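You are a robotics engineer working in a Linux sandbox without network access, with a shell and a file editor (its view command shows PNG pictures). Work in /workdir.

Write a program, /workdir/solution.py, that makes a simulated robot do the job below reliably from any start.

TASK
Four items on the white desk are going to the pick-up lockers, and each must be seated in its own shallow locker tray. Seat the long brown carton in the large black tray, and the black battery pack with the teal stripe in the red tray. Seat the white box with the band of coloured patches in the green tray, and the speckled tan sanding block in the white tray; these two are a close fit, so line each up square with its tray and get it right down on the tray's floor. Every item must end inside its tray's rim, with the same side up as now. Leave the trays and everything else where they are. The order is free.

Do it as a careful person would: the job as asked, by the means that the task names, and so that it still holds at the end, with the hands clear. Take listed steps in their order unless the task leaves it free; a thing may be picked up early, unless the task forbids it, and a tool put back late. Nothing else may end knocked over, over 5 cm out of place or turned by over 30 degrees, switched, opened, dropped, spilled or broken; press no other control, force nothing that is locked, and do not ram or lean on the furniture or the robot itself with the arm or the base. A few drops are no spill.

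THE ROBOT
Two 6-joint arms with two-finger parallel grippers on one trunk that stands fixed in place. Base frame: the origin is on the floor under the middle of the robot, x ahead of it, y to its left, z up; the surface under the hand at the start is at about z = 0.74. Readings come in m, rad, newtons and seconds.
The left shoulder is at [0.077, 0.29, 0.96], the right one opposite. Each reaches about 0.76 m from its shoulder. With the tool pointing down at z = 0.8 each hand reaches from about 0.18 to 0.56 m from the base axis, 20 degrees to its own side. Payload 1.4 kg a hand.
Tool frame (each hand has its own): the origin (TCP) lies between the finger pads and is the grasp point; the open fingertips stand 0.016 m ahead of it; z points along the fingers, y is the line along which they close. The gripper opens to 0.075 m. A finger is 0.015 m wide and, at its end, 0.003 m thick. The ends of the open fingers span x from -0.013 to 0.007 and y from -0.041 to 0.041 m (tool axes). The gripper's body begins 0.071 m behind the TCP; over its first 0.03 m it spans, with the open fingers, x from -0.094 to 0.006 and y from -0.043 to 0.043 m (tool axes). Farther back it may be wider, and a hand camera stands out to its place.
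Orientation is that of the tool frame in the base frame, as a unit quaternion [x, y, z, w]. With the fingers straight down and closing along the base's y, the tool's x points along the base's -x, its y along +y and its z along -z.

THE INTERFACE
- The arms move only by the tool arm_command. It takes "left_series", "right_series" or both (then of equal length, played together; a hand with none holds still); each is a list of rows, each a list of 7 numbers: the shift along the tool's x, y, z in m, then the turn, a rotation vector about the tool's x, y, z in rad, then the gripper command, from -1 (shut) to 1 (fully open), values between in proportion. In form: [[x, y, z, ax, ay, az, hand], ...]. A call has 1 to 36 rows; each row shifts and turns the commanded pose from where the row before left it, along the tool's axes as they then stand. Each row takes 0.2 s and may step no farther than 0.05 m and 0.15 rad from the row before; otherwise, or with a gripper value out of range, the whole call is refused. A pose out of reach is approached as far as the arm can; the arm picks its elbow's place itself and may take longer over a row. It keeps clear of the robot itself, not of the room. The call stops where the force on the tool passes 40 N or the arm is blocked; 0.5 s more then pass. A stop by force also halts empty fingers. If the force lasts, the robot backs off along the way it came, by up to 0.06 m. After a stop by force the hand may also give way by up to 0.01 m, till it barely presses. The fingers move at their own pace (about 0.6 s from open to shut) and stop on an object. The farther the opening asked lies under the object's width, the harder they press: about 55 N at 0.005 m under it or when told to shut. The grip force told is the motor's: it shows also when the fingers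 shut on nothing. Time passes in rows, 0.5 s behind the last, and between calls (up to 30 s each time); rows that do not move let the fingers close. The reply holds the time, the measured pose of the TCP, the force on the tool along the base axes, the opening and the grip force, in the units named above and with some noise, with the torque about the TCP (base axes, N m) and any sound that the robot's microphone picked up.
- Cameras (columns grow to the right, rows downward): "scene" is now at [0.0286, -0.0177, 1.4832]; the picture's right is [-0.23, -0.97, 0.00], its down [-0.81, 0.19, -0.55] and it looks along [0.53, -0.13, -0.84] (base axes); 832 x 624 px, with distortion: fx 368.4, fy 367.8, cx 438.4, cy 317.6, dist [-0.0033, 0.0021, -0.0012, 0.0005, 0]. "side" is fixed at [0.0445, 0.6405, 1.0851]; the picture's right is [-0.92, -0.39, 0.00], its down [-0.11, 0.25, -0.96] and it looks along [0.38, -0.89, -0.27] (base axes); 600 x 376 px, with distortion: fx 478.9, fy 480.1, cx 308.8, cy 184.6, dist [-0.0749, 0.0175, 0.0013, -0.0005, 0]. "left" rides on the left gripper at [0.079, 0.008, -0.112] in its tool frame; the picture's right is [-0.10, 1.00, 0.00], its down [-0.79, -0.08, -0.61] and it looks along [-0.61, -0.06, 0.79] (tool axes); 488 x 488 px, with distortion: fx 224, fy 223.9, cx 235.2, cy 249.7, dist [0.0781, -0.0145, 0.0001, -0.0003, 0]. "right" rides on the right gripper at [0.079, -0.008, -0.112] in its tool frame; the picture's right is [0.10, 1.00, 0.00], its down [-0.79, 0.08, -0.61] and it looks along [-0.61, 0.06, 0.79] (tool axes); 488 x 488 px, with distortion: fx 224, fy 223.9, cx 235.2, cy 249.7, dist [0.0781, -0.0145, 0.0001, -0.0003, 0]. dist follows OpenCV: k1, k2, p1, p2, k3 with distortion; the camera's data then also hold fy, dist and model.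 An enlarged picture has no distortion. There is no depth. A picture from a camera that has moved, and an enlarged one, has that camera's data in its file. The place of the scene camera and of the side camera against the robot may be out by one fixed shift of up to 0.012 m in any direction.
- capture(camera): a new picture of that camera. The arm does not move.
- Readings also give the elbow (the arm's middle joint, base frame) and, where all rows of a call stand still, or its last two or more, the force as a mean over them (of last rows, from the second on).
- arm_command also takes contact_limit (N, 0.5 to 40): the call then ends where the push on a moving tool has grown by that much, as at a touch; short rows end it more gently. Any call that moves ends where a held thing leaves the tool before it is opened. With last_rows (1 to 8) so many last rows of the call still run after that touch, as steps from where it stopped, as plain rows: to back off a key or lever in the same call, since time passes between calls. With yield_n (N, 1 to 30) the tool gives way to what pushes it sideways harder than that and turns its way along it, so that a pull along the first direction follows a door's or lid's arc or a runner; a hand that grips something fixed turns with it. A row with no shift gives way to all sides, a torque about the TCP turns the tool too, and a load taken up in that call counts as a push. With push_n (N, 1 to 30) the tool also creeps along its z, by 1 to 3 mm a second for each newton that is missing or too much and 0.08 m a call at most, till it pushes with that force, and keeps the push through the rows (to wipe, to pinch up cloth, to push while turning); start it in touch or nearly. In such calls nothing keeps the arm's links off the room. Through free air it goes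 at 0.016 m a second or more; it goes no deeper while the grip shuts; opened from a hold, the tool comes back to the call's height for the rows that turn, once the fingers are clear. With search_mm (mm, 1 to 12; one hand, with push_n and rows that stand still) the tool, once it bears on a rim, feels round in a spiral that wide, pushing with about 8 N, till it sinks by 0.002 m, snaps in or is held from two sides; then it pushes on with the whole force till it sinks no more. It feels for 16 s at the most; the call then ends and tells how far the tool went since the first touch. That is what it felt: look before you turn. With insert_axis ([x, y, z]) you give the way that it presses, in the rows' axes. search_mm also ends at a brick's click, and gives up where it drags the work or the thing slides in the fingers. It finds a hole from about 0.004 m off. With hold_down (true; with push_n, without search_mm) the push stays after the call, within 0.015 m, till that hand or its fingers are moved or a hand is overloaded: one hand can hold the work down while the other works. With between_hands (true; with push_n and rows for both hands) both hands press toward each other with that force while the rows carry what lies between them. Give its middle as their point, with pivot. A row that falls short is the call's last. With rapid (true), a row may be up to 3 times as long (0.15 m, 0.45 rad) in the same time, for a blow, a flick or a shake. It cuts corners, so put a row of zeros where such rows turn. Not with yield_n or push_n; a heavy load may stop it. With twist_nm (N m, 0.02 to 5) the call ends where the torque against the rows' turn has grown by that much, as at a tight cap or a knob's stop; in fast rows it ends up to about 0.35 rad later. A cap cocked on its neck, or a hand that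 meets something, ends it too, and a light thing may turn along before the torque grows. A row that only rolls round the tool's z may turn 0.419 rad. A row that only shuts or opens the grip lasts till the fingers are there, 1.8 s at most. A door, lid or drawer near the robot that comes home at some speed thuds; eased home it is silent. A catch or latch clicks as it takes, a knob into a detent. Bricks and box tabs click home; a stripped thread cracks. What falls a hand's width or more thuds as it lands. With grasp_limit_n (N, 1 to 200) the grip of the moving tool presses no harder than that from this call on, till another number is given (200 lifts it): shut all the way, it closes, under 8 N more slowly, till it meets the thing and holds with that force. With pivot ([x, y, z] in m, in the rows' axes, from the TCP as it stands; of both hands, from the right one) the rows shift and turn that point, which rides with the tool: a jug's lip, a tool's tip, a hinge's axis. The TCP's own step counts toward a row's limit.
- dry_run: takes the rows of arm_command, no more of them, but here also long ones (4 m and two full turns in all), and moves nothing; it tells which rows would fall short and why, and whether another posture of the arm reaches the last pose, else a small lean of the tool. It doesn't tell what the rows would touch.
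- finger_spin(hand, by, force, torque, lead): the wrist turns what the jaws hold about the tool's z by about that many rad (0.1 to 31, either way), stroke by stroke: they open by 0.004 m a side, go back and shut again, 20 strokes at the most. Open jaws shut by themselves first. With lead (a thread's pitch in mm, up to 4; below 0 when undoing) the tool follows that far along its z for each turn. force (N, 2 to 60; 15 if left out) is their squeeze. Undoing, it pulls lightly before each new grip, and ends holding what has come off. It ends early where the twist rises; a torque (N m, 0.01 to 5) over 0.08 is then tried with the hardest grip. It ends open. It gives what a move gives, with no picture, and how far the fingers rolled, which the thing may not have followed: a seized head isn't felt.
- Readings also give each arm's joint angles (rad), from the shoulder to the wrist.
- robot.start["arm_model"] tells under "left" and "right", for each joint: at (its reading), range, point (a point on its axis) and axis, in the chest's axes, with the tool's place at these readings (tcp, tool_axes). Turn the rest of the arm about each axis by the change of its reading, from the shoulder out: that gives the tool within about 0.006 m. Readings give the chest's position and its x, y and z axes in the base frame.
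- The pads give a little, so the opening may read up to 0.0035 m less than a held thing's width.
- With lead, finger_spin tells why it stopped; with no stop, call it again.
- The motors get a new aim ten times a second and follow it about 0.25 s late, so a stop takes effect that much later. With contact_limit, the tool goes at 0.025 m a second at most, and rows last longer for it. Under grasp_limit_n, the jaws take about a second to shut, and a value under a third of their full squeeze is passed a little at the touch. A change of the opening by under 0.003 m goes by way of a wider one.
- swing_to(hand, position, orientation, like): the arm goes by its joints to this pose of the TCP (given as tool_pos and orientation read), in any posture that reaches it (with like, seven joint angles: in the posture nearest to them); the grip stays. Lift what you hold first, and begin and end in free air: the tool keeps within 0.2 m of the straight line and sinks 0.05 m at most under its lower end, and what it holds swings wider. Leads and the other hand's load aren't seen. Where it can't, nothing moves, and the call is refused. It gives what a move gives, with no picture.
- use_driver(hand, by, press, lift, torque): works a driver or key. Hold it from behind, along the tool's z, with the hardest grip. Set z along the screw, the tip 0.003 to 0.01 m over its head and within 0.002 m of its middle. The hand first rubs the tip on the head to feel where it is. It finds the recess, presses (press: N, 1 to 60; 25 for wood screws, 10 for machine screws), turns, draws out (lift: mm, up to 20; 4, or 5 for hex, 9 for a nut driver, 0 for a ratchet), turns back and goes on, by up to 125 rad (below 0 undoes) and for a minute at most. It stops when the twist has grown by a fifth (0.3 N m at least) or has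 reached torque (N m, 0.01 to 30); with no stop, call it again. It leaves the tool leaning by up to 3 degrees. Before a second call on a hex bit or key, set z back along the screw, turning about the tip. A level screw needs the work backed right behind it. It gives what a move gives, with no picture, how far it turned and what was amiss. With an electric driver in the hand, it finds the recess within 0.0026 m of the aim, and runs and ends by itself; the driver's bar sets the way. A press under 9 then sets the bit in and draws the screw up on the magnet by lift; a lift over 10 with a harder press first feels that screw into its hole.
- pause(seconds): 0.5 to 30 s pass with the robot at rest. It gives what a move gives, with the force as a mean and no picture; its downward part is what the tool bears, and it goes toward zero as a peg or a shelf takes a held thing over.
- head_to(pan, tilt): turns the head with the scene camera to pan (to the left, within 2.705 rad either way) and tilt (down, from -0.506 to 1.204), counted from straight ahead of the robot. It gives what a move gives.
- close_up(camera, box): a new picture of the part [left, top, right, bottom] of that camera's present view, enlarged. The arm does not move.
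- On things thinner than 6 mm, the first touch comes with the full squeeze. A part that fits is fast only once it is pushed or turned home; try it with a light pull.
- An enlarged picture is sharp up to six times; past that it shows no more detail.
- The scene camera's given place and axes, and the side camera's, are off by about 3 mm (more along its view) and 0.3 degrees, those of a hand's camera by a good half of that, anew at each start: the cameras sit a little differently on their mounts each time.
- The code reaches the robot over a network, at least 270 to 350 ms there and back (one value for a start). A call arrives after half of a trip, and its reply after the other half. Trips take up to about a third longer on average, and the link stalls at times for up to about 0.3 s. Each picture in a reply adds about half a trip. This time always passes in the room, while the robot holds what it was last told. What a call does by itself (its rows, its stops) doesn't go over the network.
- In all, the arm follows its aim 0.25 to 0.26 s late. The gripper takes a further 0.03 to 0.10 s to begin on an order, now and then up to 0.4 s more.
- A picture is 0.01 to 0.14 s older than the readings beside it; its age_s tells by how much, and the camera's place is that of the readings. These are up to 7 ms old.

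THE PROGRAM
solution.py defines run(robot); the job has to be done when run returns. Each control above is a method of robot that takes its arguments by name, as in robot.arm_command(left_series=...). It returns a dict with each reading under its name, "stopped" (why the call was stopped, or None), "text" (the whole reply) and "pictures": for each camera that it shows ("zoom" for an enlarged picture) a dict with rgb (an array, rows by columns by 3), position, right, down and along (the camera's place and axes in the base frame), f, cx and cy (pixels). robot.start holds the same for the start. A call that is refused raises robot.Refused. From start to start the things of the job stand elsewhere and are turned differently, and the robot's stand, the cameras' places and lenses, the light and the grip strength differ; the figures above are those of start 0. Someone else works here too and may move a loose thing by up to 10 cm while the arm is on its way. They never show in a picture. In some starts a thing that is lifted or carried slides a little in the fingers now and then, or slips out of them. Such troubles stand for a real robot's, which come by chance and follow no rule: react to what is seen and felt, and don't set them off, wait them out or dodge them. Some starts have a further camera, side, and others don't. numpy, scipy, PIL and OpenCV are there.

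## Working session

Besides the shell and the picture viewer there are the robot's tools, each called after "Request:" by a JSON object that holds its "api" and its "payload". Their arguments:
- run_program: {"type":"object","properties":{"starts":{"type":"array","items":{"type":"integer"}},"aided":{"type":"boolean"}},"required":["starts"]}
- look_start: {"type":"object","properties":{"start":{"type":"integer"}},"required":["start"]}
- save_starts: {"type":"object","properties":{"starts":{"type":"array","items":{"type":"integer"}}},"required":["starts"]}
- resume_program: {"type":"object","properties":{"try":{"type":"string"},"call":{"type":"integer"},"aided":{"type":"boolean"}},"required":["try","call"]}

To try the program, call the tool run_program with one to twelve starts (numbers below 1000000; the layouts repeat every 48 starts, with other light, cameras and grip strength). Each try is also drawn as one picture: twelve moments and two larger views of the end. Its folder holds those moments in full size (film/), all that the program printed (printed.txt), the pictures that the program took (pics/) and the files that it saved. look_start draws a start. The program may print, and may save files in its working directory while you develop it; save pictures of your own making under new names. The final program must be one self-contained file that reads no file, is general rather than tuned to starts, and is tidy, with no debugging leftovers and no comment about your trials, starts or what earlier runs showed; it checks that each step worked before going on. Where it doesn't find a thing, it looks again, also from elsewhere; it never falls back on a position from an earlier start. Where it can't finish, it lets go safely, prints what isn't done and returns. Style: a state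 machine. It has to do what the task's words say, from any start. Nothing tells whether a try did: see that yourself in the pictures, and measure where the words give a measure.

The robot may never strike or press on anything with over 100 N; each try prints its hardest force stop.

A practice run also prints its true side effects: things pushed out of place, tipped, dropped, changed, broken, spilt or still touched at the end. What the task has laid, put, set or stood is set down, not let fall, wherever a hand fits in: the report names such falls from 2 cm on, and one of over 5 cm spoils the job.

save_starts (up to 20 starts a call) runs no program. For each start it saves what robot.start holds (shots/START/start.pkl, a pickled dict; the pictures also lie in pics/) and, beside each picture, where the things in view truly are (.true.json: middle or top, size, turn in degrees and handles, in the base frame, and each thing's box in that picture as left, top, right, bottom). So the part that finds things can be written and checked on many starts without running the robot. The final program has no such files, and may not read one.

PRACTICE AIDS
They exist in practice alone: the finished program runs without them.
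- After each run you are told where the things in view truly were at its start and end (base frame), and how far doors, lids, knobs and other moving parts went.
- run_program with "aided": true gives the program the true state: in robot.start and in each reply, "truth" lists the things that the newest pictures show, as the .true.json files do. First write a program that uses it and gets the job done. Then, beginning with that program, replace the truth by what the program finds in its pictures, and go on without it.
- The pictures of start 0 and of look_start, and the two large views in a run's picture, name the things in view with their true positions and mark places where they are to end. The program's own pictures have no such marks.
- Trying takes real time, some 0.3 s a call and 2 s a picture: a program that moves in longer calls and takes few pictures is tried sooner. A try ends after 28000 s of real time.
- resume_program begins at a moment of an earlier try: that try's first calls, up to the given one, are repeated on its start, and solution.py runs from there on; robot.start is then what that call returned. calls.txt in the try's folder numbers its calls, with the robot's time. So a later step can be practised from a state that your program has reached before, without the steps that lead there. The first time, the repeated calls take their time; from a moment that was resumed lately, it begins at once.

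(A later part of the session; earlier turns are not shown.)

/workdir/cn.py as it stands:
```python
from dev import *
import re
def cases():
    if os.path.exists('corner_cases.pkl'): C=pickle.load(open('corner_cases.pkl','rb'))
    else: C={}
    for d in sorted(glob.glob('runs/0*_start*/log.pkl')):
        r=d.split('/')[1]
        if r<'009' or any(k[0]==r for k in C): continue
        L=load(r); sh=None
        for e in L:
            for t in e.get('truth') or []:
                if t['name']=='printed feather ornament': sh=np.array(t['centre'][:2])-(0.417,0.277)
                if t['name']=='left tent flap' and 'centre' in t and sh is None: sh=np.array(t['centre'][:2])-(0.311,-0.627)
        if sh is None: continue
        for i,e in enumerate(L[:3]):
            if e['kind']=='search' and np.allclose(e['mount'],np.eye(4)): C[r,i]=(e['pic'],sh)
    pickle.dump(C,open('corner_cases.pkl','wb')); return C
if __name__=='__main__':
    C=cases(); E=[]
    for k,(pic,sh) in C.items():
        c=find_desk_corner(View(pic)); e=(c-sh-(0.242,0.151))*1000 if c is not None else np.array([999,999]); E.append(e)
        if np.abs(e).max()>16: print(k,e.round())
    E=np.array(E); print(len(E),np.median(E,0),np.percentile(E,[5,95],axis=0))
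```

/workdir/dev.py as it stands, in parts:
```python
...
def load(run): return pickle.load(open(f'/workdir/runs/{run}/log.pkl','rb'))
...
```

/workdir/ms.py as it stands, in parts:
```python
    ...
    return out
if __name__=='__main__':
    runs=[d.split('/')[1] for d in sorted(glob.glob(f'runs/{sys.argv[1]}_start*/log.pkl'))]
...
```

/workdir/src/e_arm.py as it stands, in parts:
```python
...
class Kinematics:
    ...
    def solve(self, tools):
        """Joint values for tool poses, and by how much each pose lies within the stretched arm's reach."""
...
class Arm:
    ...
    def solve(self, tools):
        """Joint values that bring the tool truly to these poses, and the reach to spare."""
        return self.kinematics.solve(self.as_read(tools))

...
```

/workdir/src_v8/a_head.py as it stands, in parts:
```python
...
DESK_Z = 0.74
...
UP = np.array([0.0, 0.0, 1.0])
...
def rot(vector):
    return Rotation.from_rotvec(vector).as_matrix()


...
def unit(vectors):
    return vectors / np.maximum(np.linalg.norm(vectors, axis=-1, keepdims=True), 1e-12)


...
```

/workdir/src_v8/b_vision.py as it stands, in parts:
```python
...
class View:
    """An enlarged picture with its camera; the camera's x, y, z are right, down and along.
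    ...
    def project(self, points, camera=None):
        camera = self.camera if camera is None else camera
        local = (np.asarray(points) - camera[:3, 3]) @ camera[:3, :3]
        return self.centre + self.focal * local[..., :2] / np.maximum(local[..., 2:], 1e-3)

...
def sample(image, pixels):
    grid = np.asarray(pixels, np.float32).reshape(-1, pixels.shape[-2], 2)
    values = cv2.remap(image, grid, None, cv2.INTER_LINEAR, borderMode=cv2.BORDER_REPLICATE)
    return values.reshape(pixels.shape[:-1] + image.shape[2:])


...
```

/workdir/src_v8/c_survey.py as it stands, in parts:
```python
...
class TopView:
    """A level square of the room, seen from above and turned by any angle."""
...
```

View /workdir/runs/027_start43/film.png

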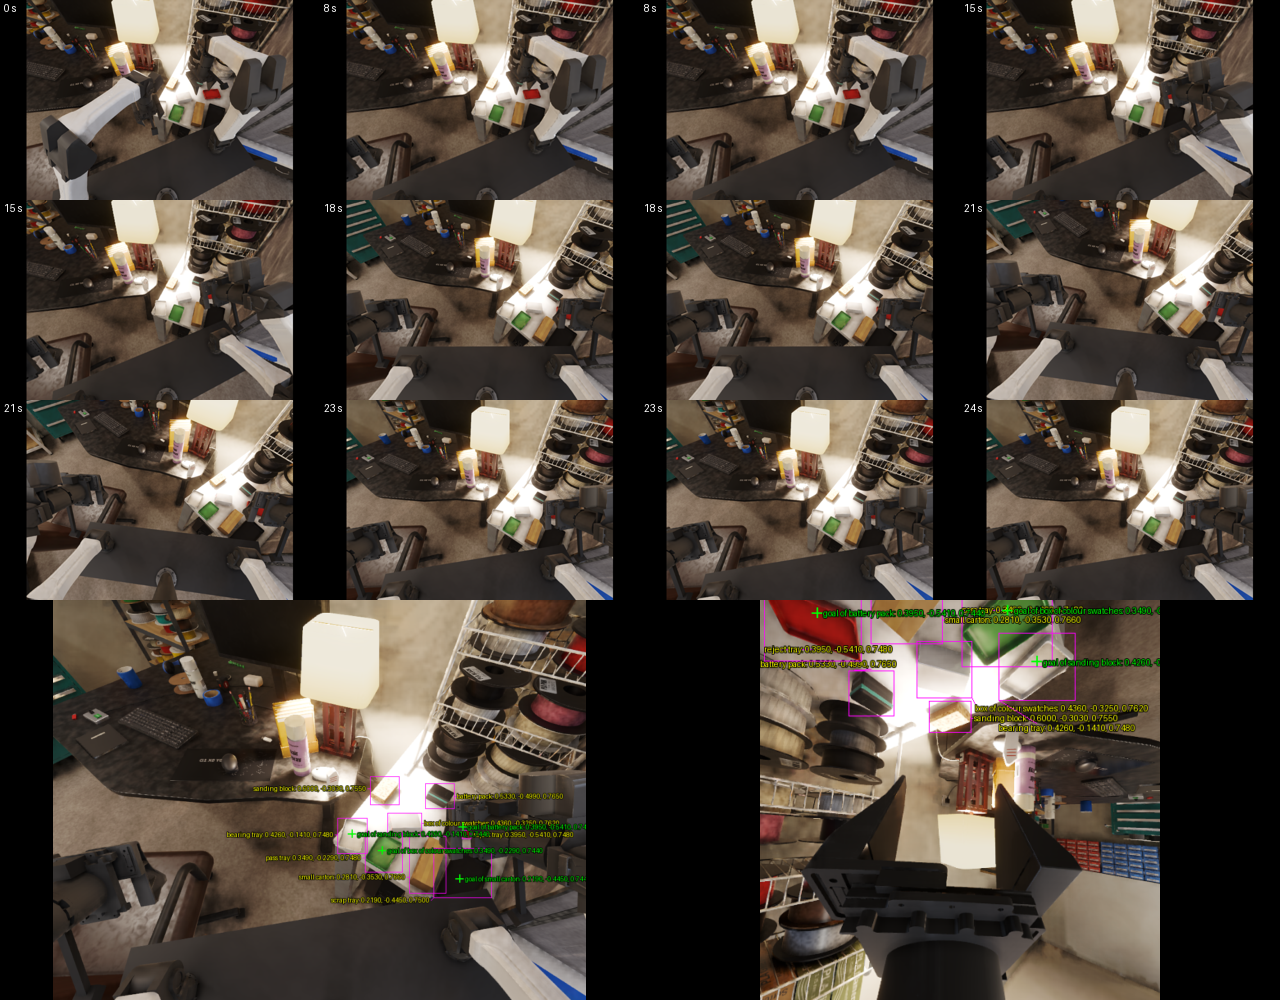

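View /workdir/runs/027_start43/pics/000_scene.png

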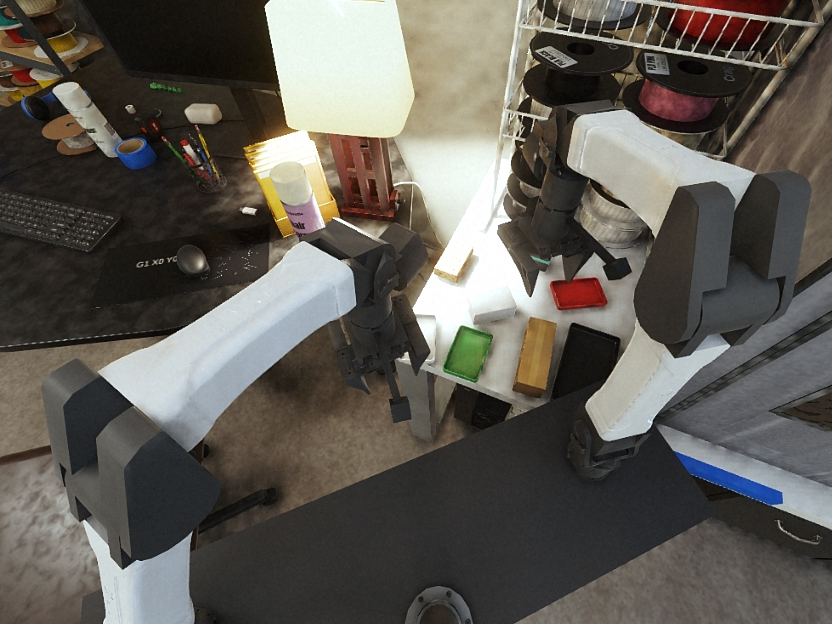

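View /workdir/runs/027_start43/pics/016_scene.png

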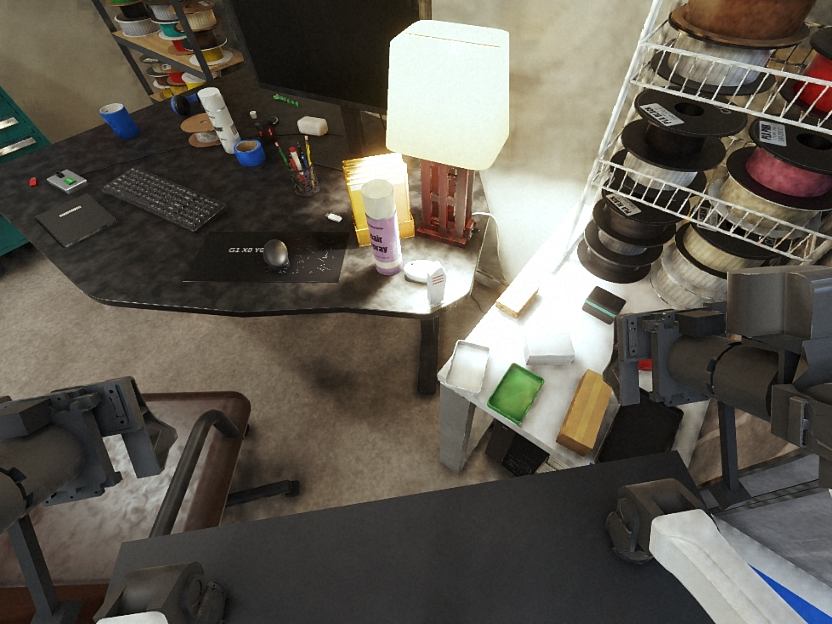

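View /workdir/runs/027_start43/pics/000_side.png

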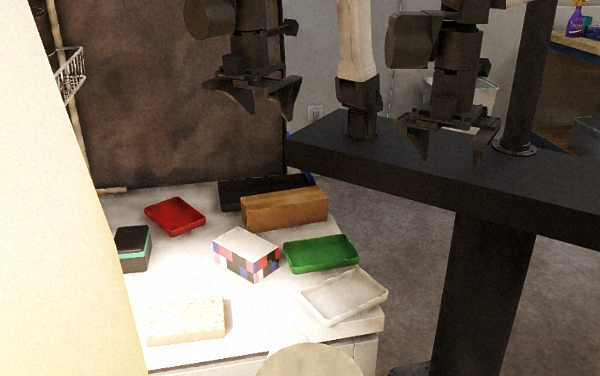

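```bash
cd /workdir && cat src/z_dev.py dev.py build.sh p5.py lay.py; ls shots
```

```text
# ---- development hooks (not part of the final program)
import pickle, time, traceback
np.set_printoptions(precision=1, suppress=True, linewidth=200)
NAMES={'small carton':'carton','battery pack':'battery','box of colour swatches':'white box','sanding block':'sanding block','scrap tray':'black tray','reject tray':'red tray','pass tray':'green tray','bearing tray':'white tray'}
_OUT=open('out.txt','w'); _LOG=[]; _S={'t':0,'calls':0,'truth':None,'pic':None}
def _P(*a): print(*a,file=_OUT); _OUT.flush()
def _fmt(e): return f'{e[:3]*1000}mm {np.degrees(e[3:])}d'
class _Spy:
    def __init__(s,r):
        s._r=r; s.start=r.start; s.Refused=r.Refused
        if 'left' not in s.start.get('pictures',{}):
            r.pause(seconds=1.0); a,b=r.capture(camera='left'),r.capture(camera='right'); s.start={**r.start,**r.pause(seconds=0.5),'pictures':{**a['pictures'],**b['pictures']}}
    def __getattr__(s,n):
        f=getattr(s._r,n)
        def g(**k):
            try: r=f(**k)
            except s._r.Refused as e: _P('   REFUSED',n,e); raise
            _S['calls']+=1; _S['t']=r.get('t',_S['t'])
            if r.get('stopped'): _P('   STOPPED',_S['calls'],r['stopped'],r['text'][:300])
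            for key in r:
                if 'reach' in key or 'short' in key or 'sound' in key or 'heard' in key: _P('   KEY',_S['calls'],key,r[key])
            if n=='close_up': _S['pic']=r['pictures']['zoom']; _S['truth']=r.get('truth')
            return r
        return g
def _state(name):
    f=getattr(Job,name)
    def g(self):
        if name!='carry': _P(f'[{_S["calls"]} t={_S["t"]:.0f}] {name}',self.move.name if self.move and name not in('survey','choose') else '')
        t0=time.process_time(); r=f(self); m=self.move
        if name in('choose','approach') and m is not None and r is not None and r.__name__ in('approach','descend'):
            z=m.hold[:3,2]; sk=np.degrees(min(gap(m.pick,m.hold)[1],gap(END_FOR_END@m.pick,m.hold)[1]))
            _P(f'   plan {m.name} {m.arm.side} lean {np.degrees(np.arctan2(z[0],-z[2])):.0f} along {m.hold[0,3]*1000:.0f} z {m.hold[2,3]*1000:.0f} skew {sk:.0f} spare {m.arm.solve(self.desk.things[m.name]@m.pick)[1]*1000:.0f} cost {m.cost:.1f}','' if m.spot is None else f'relay {m.spot[:2,3]*1000}')
        if name=='align' and self.hold is not None: _P('   goal',self.goal[:3,3]*1000,Rotation.from_matrix(self.goal[:3,:3]).as_euler('yxz',degrees=True))
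        if name=='grasp': _P('   width',m.arm.opening,m.arm.reply[m.arm.side+'_grip_force'])
        if name=='survey': _P('   seated',sorted(self.seated),'unseen',self.unseen(),'hard',self.hard_to_see)
        return r
    g.__name__=name; setattr(Job,name,g)
for _n in 'survey search_by_hand choose approach descend grasp lift route carry back_off align seek_tray tuck_in lower release inspect put_back set_down_here withdraw recover'.split(): _state(_n)
_locate=Desk.locate_hand
def _locate_spy(self,view,expected,deviation,held):
    r=_locate(self,view,expected,deviation,held); _S['fits']=r.fits; _S['q']=r.quality; return r
Desk.locate_hand=_locate_spy
_look=Job.look
def _look_spy(self,arm,focus=None,in_tray=False):
    before=dict(things=dict(self.desk.things),error=arm.error.copy(),hold=self.hold,last_seen=arm.last_seen,hard=set(self.hard_to_see))
    r=_look(self,arm,focus,in_tray); n=self.move.name if self.move else None
    _LOG.append(dict(kind='look',call=_S['calls'],side=arm.side,pic=_S['pic'],truth=_S['truth'],before=before,things=dict(self.desk.things),error=arm.error.copy(),hold=self.hold,name=n,focus=focus,mount=arm.mount,opening=arm.opening,corner=self.desk.corner,reading=arm.reading))
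    s=f'   look#{len(_LOG)-1} q={_S["q"]:.2f} err {_fmt(arm.error)} '+' '.join(f'{k[:2]}{k[-2:]}:{f.score:.2f}/{f.count:.0f}' for k,f in _S['fits'].items() if f.count>8)
    if r: s+=f' MISSING {r}'
    _P(s)
    s=f'      lag {offset(arm.command,arm.reading)[:3]*1000} F {arm.reply[arm.side+"_wrist_force"]} w {arm.opening}'
    if self.hold is not None: s+=f' hold {self.hold[:3,3]*1000} d {_fmt(offset(self.hold,before["hold"]))}'
    if n in self.desk.things and TRAY_OF[n] in self.desk.things:
        loc=inverse(self.desk.things[TRAY_OF[n]])@self.desk.things[n]
        if np.linalg.norm(loc[:2,3])<0.04:
            s+=f' | in tray {loc[:3,3]*1000} yaw {np.degrees(fold(yaw_of(loc))):.1f} h {(corners_of(n,loc)[:4,2]-TRAY_FLOOR)*1000}'
            T={NAMES.get(t['name']):t for t in _S['truth'] or [] if 'centre' in t}
            if n in T and TRAY_OF[n] in T:
                tr=self.desk.things[TRAY_OF[n]]; c=np.array(T[n]['centre'])-T[TRAY_OF[n]]['centre']; c[2]=T[n]['centre'][2]-DESK_Z
                mine=apply(loc,UP*SHAPES[n].size[2]/2); s+=f' true-mine {(tr[:3,:3].T@c-mine)*1000}'
    _P(s); return r
Job.look=_look_spy
_search=Desk.search
def _search_spy(self,view,names,*a):
    before=dict(self.things); _search(self,view,names,*a)
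    _LOG.append(dict(kind='search',call=_S['calls'],pic=_S['pic'],truth=_S['truth'],before=before,things=dict(self.things),corner=self.corner,names=list(names),camera=view.camera,mount=view.mount))
    _P(f'   search#{len(_LOG)-1}',' '.join(f'{k[:2]}{k[-2:]}:{match(view,view.camera,k,f,self.things).score:.2f}'+(f'(MOVED {gap(f,before[k])[0]*1000:.0f})' if k in before and gap(f,before[k])[0]>0.008 else '') for k,f in self.things.items()))
Desk.search=_search_spy
_follow=Arm.follow
def _follow_spy(self,path,**o):
    self.settle(); a=self.tool; K=self.kinematics; q0=K.solve(self.reading)[0]; c0=K.solve(self.command)[0]; _follow(self,path,**o); self.settle(); e=offset(self.tool,path[-1])
    _MOVES.append(dict(side=self.side,q0=q0,c0=c0,q1=K.solve(self.reading)[0],c1=K.solve(self.command)[0],path=self.solve(path)[0],held=self.grip<0,t=_S['t'],F=self.reply[self.side+"_wrist_force"]))
    if VERBOSE: _P(f'        mv {len(path)} {offset(path[-1],a)[:3]*1000} miss {_fmt(e)} sag {np.degrees(self.sag)} F {self.reply[self.side+"_wrist_force"]}')
Arm.follow=_follow_spy
SABOTAGE=False; _done=set(); _align=Job.align
def align(self):
    r=_align(self); m=self.move
    if SABOTAGE and r.__name__ in('lower','tuck_in') and self.tray and m.name not in _done:
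        _done.add(m.name); rng=np.random.default_rng(int(_S['t']*10)); room=(np.array(SHAPES[self.tray].size[:2])-SHAPES[m.name].size[:2])/2
        d=np.zeros(3); k=rng.integers(2); d[k]=(room[k]+rng.uniform(0.003,0.018))*rng.choice([-1,1]); d[2]=SHAPES[self.tray].size[2]+0.004; yaw=rng.uniform(-15,15)
        _P('   SABOTAGE',d*1000,yaw); m.arm.steer(self.destination()@pose(d)@turned(yaw=yaw)@self.hold,0.003); m.arm.set_opening(FULL_OPENING); return self.recover
    return r
Job.align=align
VERBOSE=True; _MOVES=[]
SURVEY_ONLY=False
if SURVEY_ONLY:
    def _survey_only(self):
        for arm in self.arms: arm.park()
        for angles in self.HEAD_VIEWS[:2]:
            v=self.head_view(angles)
            _LOG.append(dict(kind='search',call=_S['calls'],pic=_S['pic'],truth=_S['truth'],before={},things={},corner=None,names=list(SHAPES),camera=v.camera,mount=v.mount))
    Job.run=_survey_only
def run(robot):
    try: Job(_Spy(robot)).run()
    except Exception: _P(traceback.format_exc()); print(traceback.format_exc()[-900:])
    finally:
        _P('END calls',_S['calls'],'t',_S['t'],'cpu',time.process_time()); pickle.dump(_LOG,open('log.pkl','wb')); pickle.dump(_MOVES,open('moves.pkl','wb'))
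ONLY=()
if ONLY: Job.ORDER=ONLY
import glob, pickle, time, json, os
for f in sorted(glob.glob('/workdir/src/[a-y]_*.py')): exec(compile(open(f).read(),f,'exec'))
np.set_printoptions(precision=4,suppress=True,linewidth=200)
NAMES={'small carton':'carton','battery pack':'battery','box of colour swatches':'white box','sanding block':'sanding block','scrap tray':'black tray','reject tray':'red tray','pass tray':'green tray','bearing tray':'white tray'}
def truth_poses(tr,T=None):
    T={} if T is None else T
    for t in tr or []:
        if t['name'] in NAMES and 'centre' in t:
            n=NAMES[t['name']]; T[n]=flat_pose(*t['centre'][:2],np.radians(t['yaw']+(90 if n=='battery' else 0)),t['centre'][2]-SHAPES[n].size[2]/2 if t['foot_top_z'][0]>0.7415 else 0.74)
    return T
def draw(view,camera,things,scale=1,col=(0,255,255),img=None):
    im=cv2.resize(view.rgb[:,:,::-1].astype('uint8'),None,fx=scale,fy=scale,interpolation=cv2.INTER_CUBIC) if img is None else img
    if img is None and view.hidden.any():
        cs,_=cv2.findContours(cv2.resize(view.hidden,None,fx=scale,fy=scale,interpolation=0),cv2.RETR_LIST,cv2.CHAIN_APPROX_SIMPLE); cv2.drawContours(im,cs,-1,(255,100,0),1)
    for n,f in things.items():
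        P=Pieces(view,camera,{n:f},things)
        for p,t in zip(P.pixels,P.tangent):
            a,b=[tuple(np.rint(((p+s*t*0.4+0.5)*scale-0.5)*16).astype(int).tolist()) for s in(-1,1)]
            cv2.line(im,a,b,col,1,cv2.LINE_AA,4)
    return im
def tile(ims,cols):
    h=max(i.shape[0] for i in ims); w=max(i.shape[1] for i in ims)
    ims=[np.pad(i,((0,h-i.shape[0]),(0,w-i.shape[1]),(0,0))) for i in ims]
    while len(ims)%cols: ims.append(ims[0]*0)
    return np.vstack([np.hstack(ims[i:i+cols]) for i in range(0,len(ims),cols)])
def perr(a,b):
    return np.r_[(a[:3,3]-b[:3,3])*1000,np.degrees(fold(yaw_of(a)-yaw_of(b)))].round(1)
def shot_truth(s):
    T={}
    for f in glob.glob(f'/workdir/shots/{s}/pics/*.true.json'):
        tr=json.load(open(f))['things']; truth_poses(tr,T)
        for t in tr:
            if 'top' in t and t['name'] in NAMES and NAMES[t['name']] not in T: T[NAMES[t['name']]]=flat_pose(*t['top'][:2],np.radians(t['yaw']))
    return T
def load(run): return pickle.load(open(f'/workdir/runs/{run}/log.pkl','rb'))
def entry_view(e):
    if e['kind']=='search':
        v=View(e['pic'],e['mount']); v.camera=e['camera']; return v,v.camera
    v=View(e['pic'],e['mount']); hide_palm(v); hide_fingers(v,e['opening'])
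    return v,nudged(v.camera@inverse(v.mount),e['error'])@v.mount
def show(L,idx,cols=3,scale=1,gamma=0.75,out='v/a.png',overlay=True):
    ims=[]
    for i in idx:
        v,c=entry_view(L[i]); v.rgb=255*(v.rgb/255)**gamma; im=draw(v,c,L[i]['things'] if overlay else {},scale=scale); cv2.putText(im,str(i),(5,20),0,0.7,(0,0,255),2); ims.append(im)
    cv2.imwrite(out,tile(ims,cols))
#!/bin/bash
cd /workdir
if [ "$1" = final ]; then cat src/[a-y]_*.py > solution.py; else cat src/[a-z]_*.py > solution.py; fi
python -c "import ast;ast.parse(open('solution.py').read())" && wc -l solution.py
from dev import *
import sys
class R: pass
lay=pickle.load(open('layouts.pkl','rb'))
r=R(); r.start=pickle.load(open('shots/13/start.pkl','rb')); arms=[Arm(r,h) for h in('left','right')]
for s in [int(x) for x in sys.argv[1:]] or sorted(lay):
    d=Desk(); d.corner,T=lay[s]; d.things=dict(T)
    o=f'{s:2d} '; t0=time.time()
    for n in('white box','sanding block','carton','battery'):
        o+=n[-3:]+':'
        for leg in range(3):
            P=Planner(d,n); m=P.best_move(arms,arms,relay=leg==0)
            if m is None: o+=' NONE'; break
            z=m.hold[:3,2]; sk=np.degrees(min(gap(m.pick,m.hold)[1],gap(END_FOR_END@m.pick,m.hold)[1]))
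            o+=f' {m.arm.side[0]}{np.degrees(np.arctan2(z[0],-z[2])):.0f}/{m.hold[0,3]*1000:.0f}/s{sk:.0f}/r{m.arm.solve(d.things[n]@m.pick)[1]*1000:.0f} c{m.cost:.0f}'
            if m.spot is None:
                seat=P.placings(m.arm,m.hold[None],d.things[TRAY_OF[n]],*ALL_SEATS[n],400)[1][0]; ob={k:v for k,v in d.obstacles().items() if k=='tent'}
                t=clearances(m.arm,(seat@m.hold)[None],0.06,ob)[0][0,0]; o+=f' T{t*1000:.0f}' if t<0.015 else ''
                d.things[n]=flat_pose(*seat[:2,3],yaw_of(seat),.744); break
            d.things[n]=m.spot; o+=' >'
        o+=' | '
    print(o,f'{time.time()-t0:.0f}s',flush=True)
from dev import *
import re
np.set_printoptions(precision=0)
# collects the first map of every layout that was run or shown
lay={}
nominal={0:(0,0),1:(.05,.05),2:(.05,.05),3:(.05,.1),4:(.05,0),5:(.1,0),6:(0,0),7:(.05,0),8:(.05,0),9:(.05,.05),10:(.05,0),11:(.1,.05),12:(.05,.05),13:(0,.05),14:(.05,.05),15:(0,0),16:(.05,.05),17:(.05,0),18:(0,0),19:(.05,0)}
for s in range(20): lay[s]=(np.array([.242,.151])+nominal[s],shot_truth(s))
for run in ['017_start68']+[f'016_start{s}' for s in range(21,26)]+[f'017_start{s}' for s in range(26,32)]:
    L=load(run); e=[x for x in L[:3] if x['kind']=='search'][-1]; lay[int(run.split('start')[1])%48]=(e['corner'],e['things'])
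pickle.dump(lay,open('layouts.pkl','wb'))
for s,(c,T) in sorted(lay.items()):
    o=''
    for nn in('battery','red tray'):
        o+=f'   {nn} {T[nn][:2,3]*1000}'
        for by in(0.31,-0.31):
            v=T[nn][:2,3]-(0.077,by); o+=f' | {np.linalg.norm(v)*1000:.0f} {np.degrees(fold(yaw_of(T[nn])-np.arctan2(v[1],v[0]))):4.0f}'
    print(f'{s:2d}',(c-(.242,.151))*1000,o)
0
1
10
11
12
13
14
15
16
17
18
19
2
3
4
5
6
7
8
9
```

Request:
{"api": "save_starts", "payload": {"starts": [43]}}

```text
shots/43: start.pkl, pics/000_scene.true.json, pics/000_right.true.json, pics/000_left.true.json, pics/000_side.true.json
```

```bash
cd /workdir && cp -r src src_v9 && ls runs | wc -l && ls runs/*/pics/*_scene.json | wc -l && cat runs/027_start43/pics/010_scene.json && python - <<'E'
import json,glob,numpy as np
D=np.array([json.load(open(f))['dist'] for f in glob.glob('runs/*/pics/000_scene.json')]); print(D.min(0),D.max(0))
print([json.load(open(f))['f'] for f in glob.glob('runs/027*/pics/000_scene.json')])
E
cat cn2.py | head -40
```

```text
112
451
{"position": [0.0288, -0.0, 1.4813], "right": [-0.0001, -1.0, 0.0], "down": [-0.8512, 0.0001, -0.5249], "along": [0.5249, -0.0001, -0.8512], "f": 368.9, "cx": 438.4, "cy": 317.6, "fy": 368.3, "dist": [-0.0033, 0.0021, -0.0012, 0.0005, 0], "model": "radial", "age_s": 0.121}[-0.0033  0.0021 -0.0012  0.0005  0.    ] [-0.0033  0.0021 -0.0012  0.0005  0.    ]
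[368.9, 402.0, 332.3, 342.8, 445.2, 420.2, 446.3, 417.6, 407.5, 336.2]
from cn import *
C=cases(); tops={k:TopView(View(p),DESK_Z) for k,(p,s) in C.items()}
def variant(top,v):
    light = cv2.blur(top.rgb.min(axis=2), (3, 3)); light = light / (light + 80)
    step = np.array([[-1, 0, 0, 0, 0, 0, 1]], np.float32)
    if v==0:
        front = cv2.blur(cv2.filter2D(light, -1, step), (1, 200), anchor=(0, 199))
        edge = np.maximum(cv2.filter2D(light, -1, -step.T), 0)
        left = cv2.blur(edge, (120, 1), anchor=(0, 0))
        ends = cv2.blur(edge, (25, 1), anchor=(0, 0)) - cv2.blur(edge, (25, 1), anchor=(24, 0))
        paler = cv2.blur(light, (150, 100), anchor=(0, 99)) - cv2.blur(light, (110, 15), anchor=(0, 0))
        return left * np.maximum(ends, 0) * np.maximum(paler, 0) * np.sqrt(np.maximum(front, 0))
    front = cv2.blur(cv2.filter2D(light, -1, step), (1, 165), anchor=(0, 164))
    left = cv2.blur(cv2.filter2D(light, -1, -step.T), (150, 1), anchor=(0, 0))
    inside = cv2.blur(light, (150, 120), anchor=(0, 119))
    beside = cv2.blur(light, (110, 15), anchor=(0, 0)); before=cv2.blur(light, (20, 120), anchor=(19, 119))
    if v==1: terms=[front,left,inside-beside]
    if v==2: terms=[front,left,inside-beside,inside-before]
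    if v==3: terms=[front,left,inside-np.maximum(beside,before)]
    return np.prod(np.maximum(terms,0),axis=0)
for v in range(4):
    E=[];M=[];B=[]
    for k,t in tops.items():
        s=cv2.GaussianBlur(variant(t,v)*(t.points[...,1]>-0.1),(0,0),2); _,b,_,(c,r)=cv2.minMaxLoc(s)
        e=(t.place(c,r,0.)-C[k][1]-(0.242,0.151))*1000; cv2.circle(s,(c,r),13,0,-1); E.append(e); M.append(s.max()/b); B.append(b)
    E=np.array(E); print(v,'err',E.min(0),E.max(0),np.median(E,0),'second',np.percentile(M,[50,90,100]).round(2),'best',np.percentile(B,[0,50,100]))
```

```bash
cd /workdir && export OMP_NUM_THREADS=1 OPENBLAS_NUM_THREADS=1 && cat > hd.py <<'E'
from dev import *
from PIL import Image
def pic(path):
    d=json.load(open(path.replace('.png','.json'))); d['rgb']=np.array(Image.open(path).convert('RGB')); return d
def wholes():
    """first whole scene picture at pan 0 of each start number"""
    out={}
    for f in sorted(glob.glob('runs/*/pics/*_scene.json')):
        if f.endswith('000_scene.json'): continue
        d=json.load(open(f)); s=int(f.split('start')[1].split('/')[0])
        if abs(d['right'][0])<0.003 and abs(d['down'][0]+0.85)<0.01 and s not in out: out[s]=f.replace('.json','.png')
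    return out
def scores(view,yaw,middle=(0.52,-0.05)):
    TopView.MIDDLE=(rot(UP*yaw)@np.r_[middle,0])[:2]
    top=TopView.__new__(TopView); ticks=(np.arange(400)-200)*0.002; x,y=np.meshgrid(ticks+middle[0],ticks+middle[1])
    P=np.stack([x,y,np.full_like(x,DESK_Z)],-1); px=view.project(P@rot(UP*yaw).T); rgb=sample(view.smooth,px)
    light = cv2.blur(rgb.min(axis=2), (3, 3)); light = light / (light + 80)
    step = np.array([[-1, 0, 0, 0, 0, 0, 1]], np.float32)
    front_edge = cv2.blur(cv2.filter2D(light, -1, step), (1, 165), anchor=(0, 164))
    left_edge = cv2.blur(cv2.filter2D(light, -1, -step.T), (150, 1), anchor=(0, 0))
    inside = cv2.blur(light, (150, 120), anchor=(0, 119))
    before, beside = cv2.blur(light, (20, 120), anchor=(19, 119)), cv2.blur(light, (110, 15), anchor=(0, 0))
    score = np.prod(np.maximum([front_edge, left_edge, inside - before, inside - beside], 0), axis=0)
    _, best, _, (c, r) = cv2.minMaxLoc(cv2.GaussianBlur(score * (y > -0.1), (0, 0), 2))
    return best,P[r,c,:2],rgb
if __name__=='__main__':
    W=wholes(); print(len(W)); Y=np.arange(-60,61,3)
    for s,f in sorted(W.items()):
        v=View(pic(f)); R=[scores(v,np.radians(y))[:2] for y in Y]; b=np.array([r[0] for r in R]); k=b.argmax()
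        far=np.abs(Y-Y[k])>10
        print(s,'yaw',Y[k],'best %.4f'%b[k],(R[k][1]*1000).round(),'nb %.2f %.2f'%(b[max(k-1,0)]/b[k],b[min(k+1,40)]/b[k]),'far %.2f at %d'%(b[far].max()/b[k],Y[far][b[far].argmax()]))
E
time python hd.py; cat shots/43/pics/000_scene.true.json | head -c 3000
```

```text
84
0 yaw 0 best 0.0019 [238. 152.] nb 0.82 0.73 far 0.21 at 24
1 yaw 0 best 0.0030 [292. 204.] nb 0.51 0.91 far 0.28 at 27
2 yaw 0 best 0.0027 [280. 204.] nb 0.63 0.81 far 0.35 at 33
3 yaw 0 best 0.0029 [284. 252.] nb 0.64 0.67 far 0.19 at 12
4 yaw 0 best 0.0017 [290. 156.] nb 0.76 0.80 far 0.42 at 30
5 yaw 0 best 0.0024 [330. 152.] nb 0.66 0.71 far 0.23 at 27
6 yaw 0 best 0.0022 [244. 156.] nb 0.73 0.95 far 0.36 at 33
7 yaw 0 best 0.0024 [302. 156.] nb 0.64 0.73 far 0.23 at 12
8 yaw 0 best 0.0030 [292. 148.] nb 0.69 0.80 far 0.27 at 27
9 yaw 0 best 0.0028 [286. 204.] nb 0.62 0.77 far 0.30 at 30
10 yaw 0 best 0.0033 [290. 160.] nb 0.62 0.75 far 0.14 at 18
11 yaw 0 best 0.0019 [344. 202.] nb 0.61 0.93 far 0.28 at 12
12 yaw 0 best 0.0035 [284. 206.] nb 0.59 0.79 far 0.26 at 30
13 yaw 0 best 0.0019 [242. 198.] nb 0.95 0.75 far 0.28 at 12
14 yaw 0 best 0.0037 [280. 198.] nb 0.62 0.75 far 0.30 at 30
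15 yaw 0 best 0.0028 [252. 148.] nb 0.76 0.71 far 0.50 at 30
16 yaw 0 best 0.0036 [284. 198.] nb 0.57 0.84 far 0.27 at 27
17 yaw 0 best 0.0024 [290. 148.] nb 0.62 0.69 far 0.26 at 30
18 yaw 0 best 0.0031 [248. 160.] nb 0.79 0.75 far 0.29 at 30
19 yaw 0 best 0.0026 [286. 158.] nb 0.69 0.67 far 0.24 at 12
20 yaw 0 best 0.0023 [292. 160.] nb 0.80 0.66 far 0.31 at 30
21 yaw 0 best 0.0043 [288. 258.] nb 0.56 0.73 far 0.16 at 36
22 yaw 0 best 0.0023 [284. 204.] nb 0.88 0.75 far 0.36 at 30
23 yaw 0 best 0.0033 [294. 212.] nb 0.49 0.79 far 0.30 at 30
24 yaw 0 best 0.0015 [282. 154.] nb 0.65 0.72 far 0.36 at 27
25 yaw 0 best 0.0022 [288. 202.] nb 0.49 0.82 far 0.38 at 30
26 yaw 0 best 0.0029 [284. 250.] nb 0.62 0.68 far 0.14 at 12
27 yaw 0 best 0.0031 [248. 206.] nb 0.69 0.69 far 0.25 at 27
28 yaw 0 best 0.0014 [248. 152.] nb 0.91 0.64 far 0.62 at 30
29 yaw 0 best 0.0017 [240. 210.] nb 0.55 0.88 far 0.94 at 30
30 yaw 0 best 0.0029 [246. 198.] nb 0.75 0.60 far 0.23 at 24
31 yaw 0 best 0.0039 [336. 250.] nb 0.72 0.62 far 0.23 at 12
32 yaw 0 best 0.0030 [288. 146.] nb 0.52 0.86 far 0.29 at 27
33 yaw 0 best 0.0051 [296. 250.] nb 0.57 0.72 far 0.14 at 12
34 yaw 0 best 0.0033 [288. 206.] nb 0.87 0.78 far 0.27 at 30
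35 yaw 0 best 0.0032 [290. 196.] nb 0.69 0.72 far 0.26 at 30
36 yaw 0 best 0.0031 [338. 208.] nb 0.98 0.66 far 0.27 at 30
37 yaw 0 best 0.0023 [298. 208.] nb 0.66 0.91 far 0.45 at 30
38 yaw 0 best 0.0016 [304. 160.] nb 0.94 0.66 far 0.52 at 27
39 yaw 0 best 0.0025 [330. 148.] nb 0.63 0.79 far 0.28 at 30
40 yaw 0 best 0.0020 [338. 194.] nb 0.65 0.96 far 0.27 at 12
41 yaw 0 best 0.0012 [330. 144.] nb 0.64 0.85 far 0.31 at 27
42 yaw 0 best 0.0021 [282. 142.] nb 0.62 0.77 far 0.50 at 27
43 yaw -45 best 0.0022 [326. 248.] nb 0.60 0.76 far 0.29 at -33
44 yaw -3 best 0.0027 [254. 228.] nb 0.69 0.89 far 0.45 at 27
45 yaw 0 best 0.0043 [342. 256.] nb 0.53 0.78 far 0.19 at 12
46 yaw 0 best 0.0028 [248. 196.] nb 0.75 0.78 far 0.27 at 27
47 yaw 3 best 0.0021 [334. 122.] nb 0.95 0.63 far 0.36 at 30
48 yaw 0 best 0.0025 [236. 160.] nb 0.77 0.68 far 0.44 at 30
50 yaw 0 best 0.0036 [298. 202.] nb 0.58 0.77 far 0.30 at 30
52 yaw 0 best 0.0020 [290. 156.] nb 0.75 0.81 far 0.32 at 12
53 yaw 0 best 0.0020 [348. 150.] nb 0.72 0.66 far 0.33 at 27
55 yaw 0 best 0.0021 [300. 148.] nb 0.62 0.80 far 0.37 at 27
57 yaw 0 best 0.0033 [288. 208.] nb 0.57 0.76 far 0.26 at 30
59 yaw 0 best 0.0019 [328. 204.] nb 0.63 0.92 far 0.28 at 12
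60 yaw 0 best 0.0021 [292. 210.] nb 0.62 0.81 far 0.40 at 30
62 yaw 0 best 0.0030 [292. 198.] nb 0.57 0.78 far 0.30 at 30
67 yaw 0 best 0.0024 [290. 148.] nb 0.59 0.64 far 0.35 at 30
68 yaw 0 best 0.0026 [294. 158.] nb 0.75 0.74 far 0.34 at 30
71 yaw 0 best 0.0028 [296. 204.] nb 0.55 0.75 far 0.43 at 30
75 yaw 0 best 0.0025 [244. 212.] nb 0.63 0.79 far 0.33 at 30
76 yaw 0 best 0.0018 [234. 156.] nb 0.82 0.66 far 0.44 at 30
78 yaw 0 best 0.0025 [252. 196.] nb 0.77 0.59 far 0.26 at 24
79 yaw 0 best 0.0027 [342. 252.] nb 0.74 0.64 far 0.24 at 12
84 yaw 0 best 0.0031 [340. 214.] nb 0.98 0.67 far 0.27 at 12
85 yaw 0 best 0.0038 [288. 210.] nb 0.55 0.90 far 0.23 at 27
96 yaw 0 best 0.0015 [252. 154.] nb 0.72 0.80 far 0.71 at 27
97 yaw 0 best 0.0043 [286. 200.] nb 0.53 0.87 far 0.22 at 30
98 yaw 0 best 0.0026 [294. 192.] nb 0.68 0.75 far 0.37 at 30
99 yaw 0 best 0.0041 [296. 258.] nb 0.56 0.67 far 0.24 at 33
100 yaw 0 best 0.0020 [294. 150.] nb 0.77 0.77 far 0.40 at 30
101 yaw 0 best 0.0021 [334. 162.] nb 0.60 0.74 far 0.36 at 30
102 yaw 0 best 0.0021 [244. 150.] nb 0.75 0.93 far 0.40 at 33
103 yaw 0 best 0.0018 [284. 160.] nb 0.57 0.89 far 0.55 at 27
104 yaw 0 best 0.0019 [296. 160.] nb 0.58 0.85 far 0.45 at 30
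105 yaw 0 best 0.0039 [298. 214.] nb 0.60 0.74 far 0.27 at 30
106 yaw 0 best 0.0036 [294. 148.] nb 0.63 0.74 far 0.25 at 30
107 yaw 3 best 0.0024 [344. 188.] nb 0.99 0.64 far 0.25 at 27
115 yaw 0 best 0.0024 [294. 162.] nb 0.58 0.72 far 0.24 at 30
116 yaw 0 best 0.0026 [286. 164.] nb 0.78 0.75 far 0.23 at 30
119 yaw 0 best 0.0032 [294. 206.] nb 0.60 0.74 far 0.37 at 30
127 yaw 0 best 0.0043 [334. 264.] nb 0.71 0.65 far 0.23 at 12
132 yaw 0 best 0.0034 [342. 222.] nb 0.90 0.66 far 0.30 at 30
167 yaw 0 best 0.0025 [288. 210.] nb 0.59 0.77 far 0.33 at 30
{"time_s": 0.0, "things": [{"name": "small carton", "centre": [0.281, -0.353, 0.766], "size": [0.16, 0.058, 0.052], "yaw": -39.0, "tilt": 0, "foot_top_z": [0.74, 0.792], "box": [512, 317, 557, 398]}, {"name": "scrap tray", "top": [0.219, -0.445, 0.744], "size": [0.194, 0.104], "yaw": -45.0}, {"name": "box of colour swatches", "centre": [0.436, -0.325, 0.762], "size": [0.1, 0.06, 0.045], "yaw": 82.0, "tilt": 0, "foot_top_z": [0.74, 0.785], "box": [466, 286, 517, 325]}, {"name": "pass tray", "top": [0.349, -0.229, 0.744], "size": [0.114, 0.074], "yaw": 137.0}, {"name": "sanding block", "centre": [0.6, -0.303, 0.755], "size": [0.11, 0.062, 0.03], "yaw": -47.0, "tilt": 0, "foot_top_z": [0.74, 0.77], "box": [434, 239, 473, 283]}, {"name": "bearing tray", "top": [0.426, -0.141, 0.744], "size": [0.114, 0.074], "yaw": 155.0}, {"name": "battery pack", "centre": [0.533, -0.499, 0.765], "size": [0.056, 0.08, 0.05], "yaw": -48.0, "tilt": 0, "foot_top_z": [0.74, 0.79], "box": [523, 242, 552, 272]}, {"name": "reject tray", "top": [0.395, -0.541, 0.744], "size": [0.114, 0.074], "yaw": -106.0}, {"name": "pass tray", "centre": [0.349, -0.229, 0.748], "size": [0.12, 0.08, 0.016], "yaw": 137.0, "tilt": 0, "foot_top_z": [0.74, 0.756], "box": [443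, 324, 493, 383]}, {"name": "bearing tray", "centre": [0.426, -0.141, 0.748], "size": [0.12, 0.08, 0.016], "yaw": 155.0, "tilt": 0, "foot_top_z": [0.74, 0.756], "box": [398, 313, 437, 363]}, {"name": "scrap tray", "centre": [0.219, -0.445, 0.75], "size": [0.2, 0.11, 0.02], "yaw": -45.0, "tilt": 0, "foot_top_z": [0.74, 0.76], "box": [549, 323, 620, 402]}, {"name": "reject tray", "centre": [0.395, -0.541, 0.748], "size": [0.12, 0.08, 0.016], "yaw": -106.0, "tilt": 0, "foot_top_z": [0.74, 0.756], "box": [549, 277, 608, 311]}, {"name": "printed feather ornament", "centre": [0.632, -0.099, 0.804], "size": [0.048, 0.04, 0.129], "yaw": -75.0, "tilt": 0, "foot_top_z": [0.74, 0.869]}]}
real	1m19.078s
user	1m19.913s
sys	0m2.868s
```

```bash
cd /workdir && export OMP_NUM_THREADS=1 OPENBLAS_NUM_THREADS=1 && cat > sd.py <<'E'
from hd import *
def ray(p,uv):
    K=np.array([[p['f'],0,p['cx']],[0,p.get('fy',p['f']),p['cy']],[0,0,1]]); x=cv2.undistortPoints(np.array([[uv]],float),K,np.array(p.get('dist',[0]*5),float))[0,0]
    return np.array(p['position']),x[0]*np.array(p['right'])+x[1]*np.array(p['down'])+p['along']
def tri(rs):
    A=0;b=0
    for o,d in rs: d=unit(d); M=np.eye(3)-np.outer(d,d); A=A+M; b=b+M@o
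    return np.linalg.solve(A,b)
def atz(r,z): return r[0]+r[1]*(z-r[0][2])/r[1][2]
if __name__=='__main__':
    R='runs/027_start43/pics/'; a=pic(R+'016_scene.png'); s=pic(R+'000_side.png'); o=pic(R+'000_scene.png')
    print(tri([ray(a,(678,451)),ray(s,(284,137))]), tri([ray(o,(712,515)),ray(s,(336,110))]))
    for z in (.82,.84,.85): print(z,atz(ray(a,(678,451)),z),atz(ray(a,(122,542)),z),atz(ray(o,(712,515)),z))
    r=ray(s,(285,166)); print(r[0]+r[1]*(-0.39-r[0][1])/r[1][1])
    cv2.imwrite('v/a.png',cv2.resize((255*(s['rgb'][60:330,160:480,::-1]/255.)**0.6).astype('uint8'),None,fx=3,fy=3,interpolation=cv2.INTER_CUBIC))
E
python sd.py
```

```text
[ 0.1479 -0.4319  0.8619] [-0.0921 -0.432   0.8534]
0.82 [ 0.155  -0.4582  0.82  ] [0.1543 0.4662 0.82  ] [-0.0997 -0.4452  0.82  ]
0.84 [ 0.1514 -0.4449  0.84  ] [0.1507 0.4519 0.84  ] [-0.0959 -0.4326  0.84  ]
0.85 [ 0.1495 -0.4382  0.85  ] [0.1488 0.4447 0.85  ] [-0.0941 -0.4263  0.85  ]
[ 0.2079 -0.39    0.8277]
```

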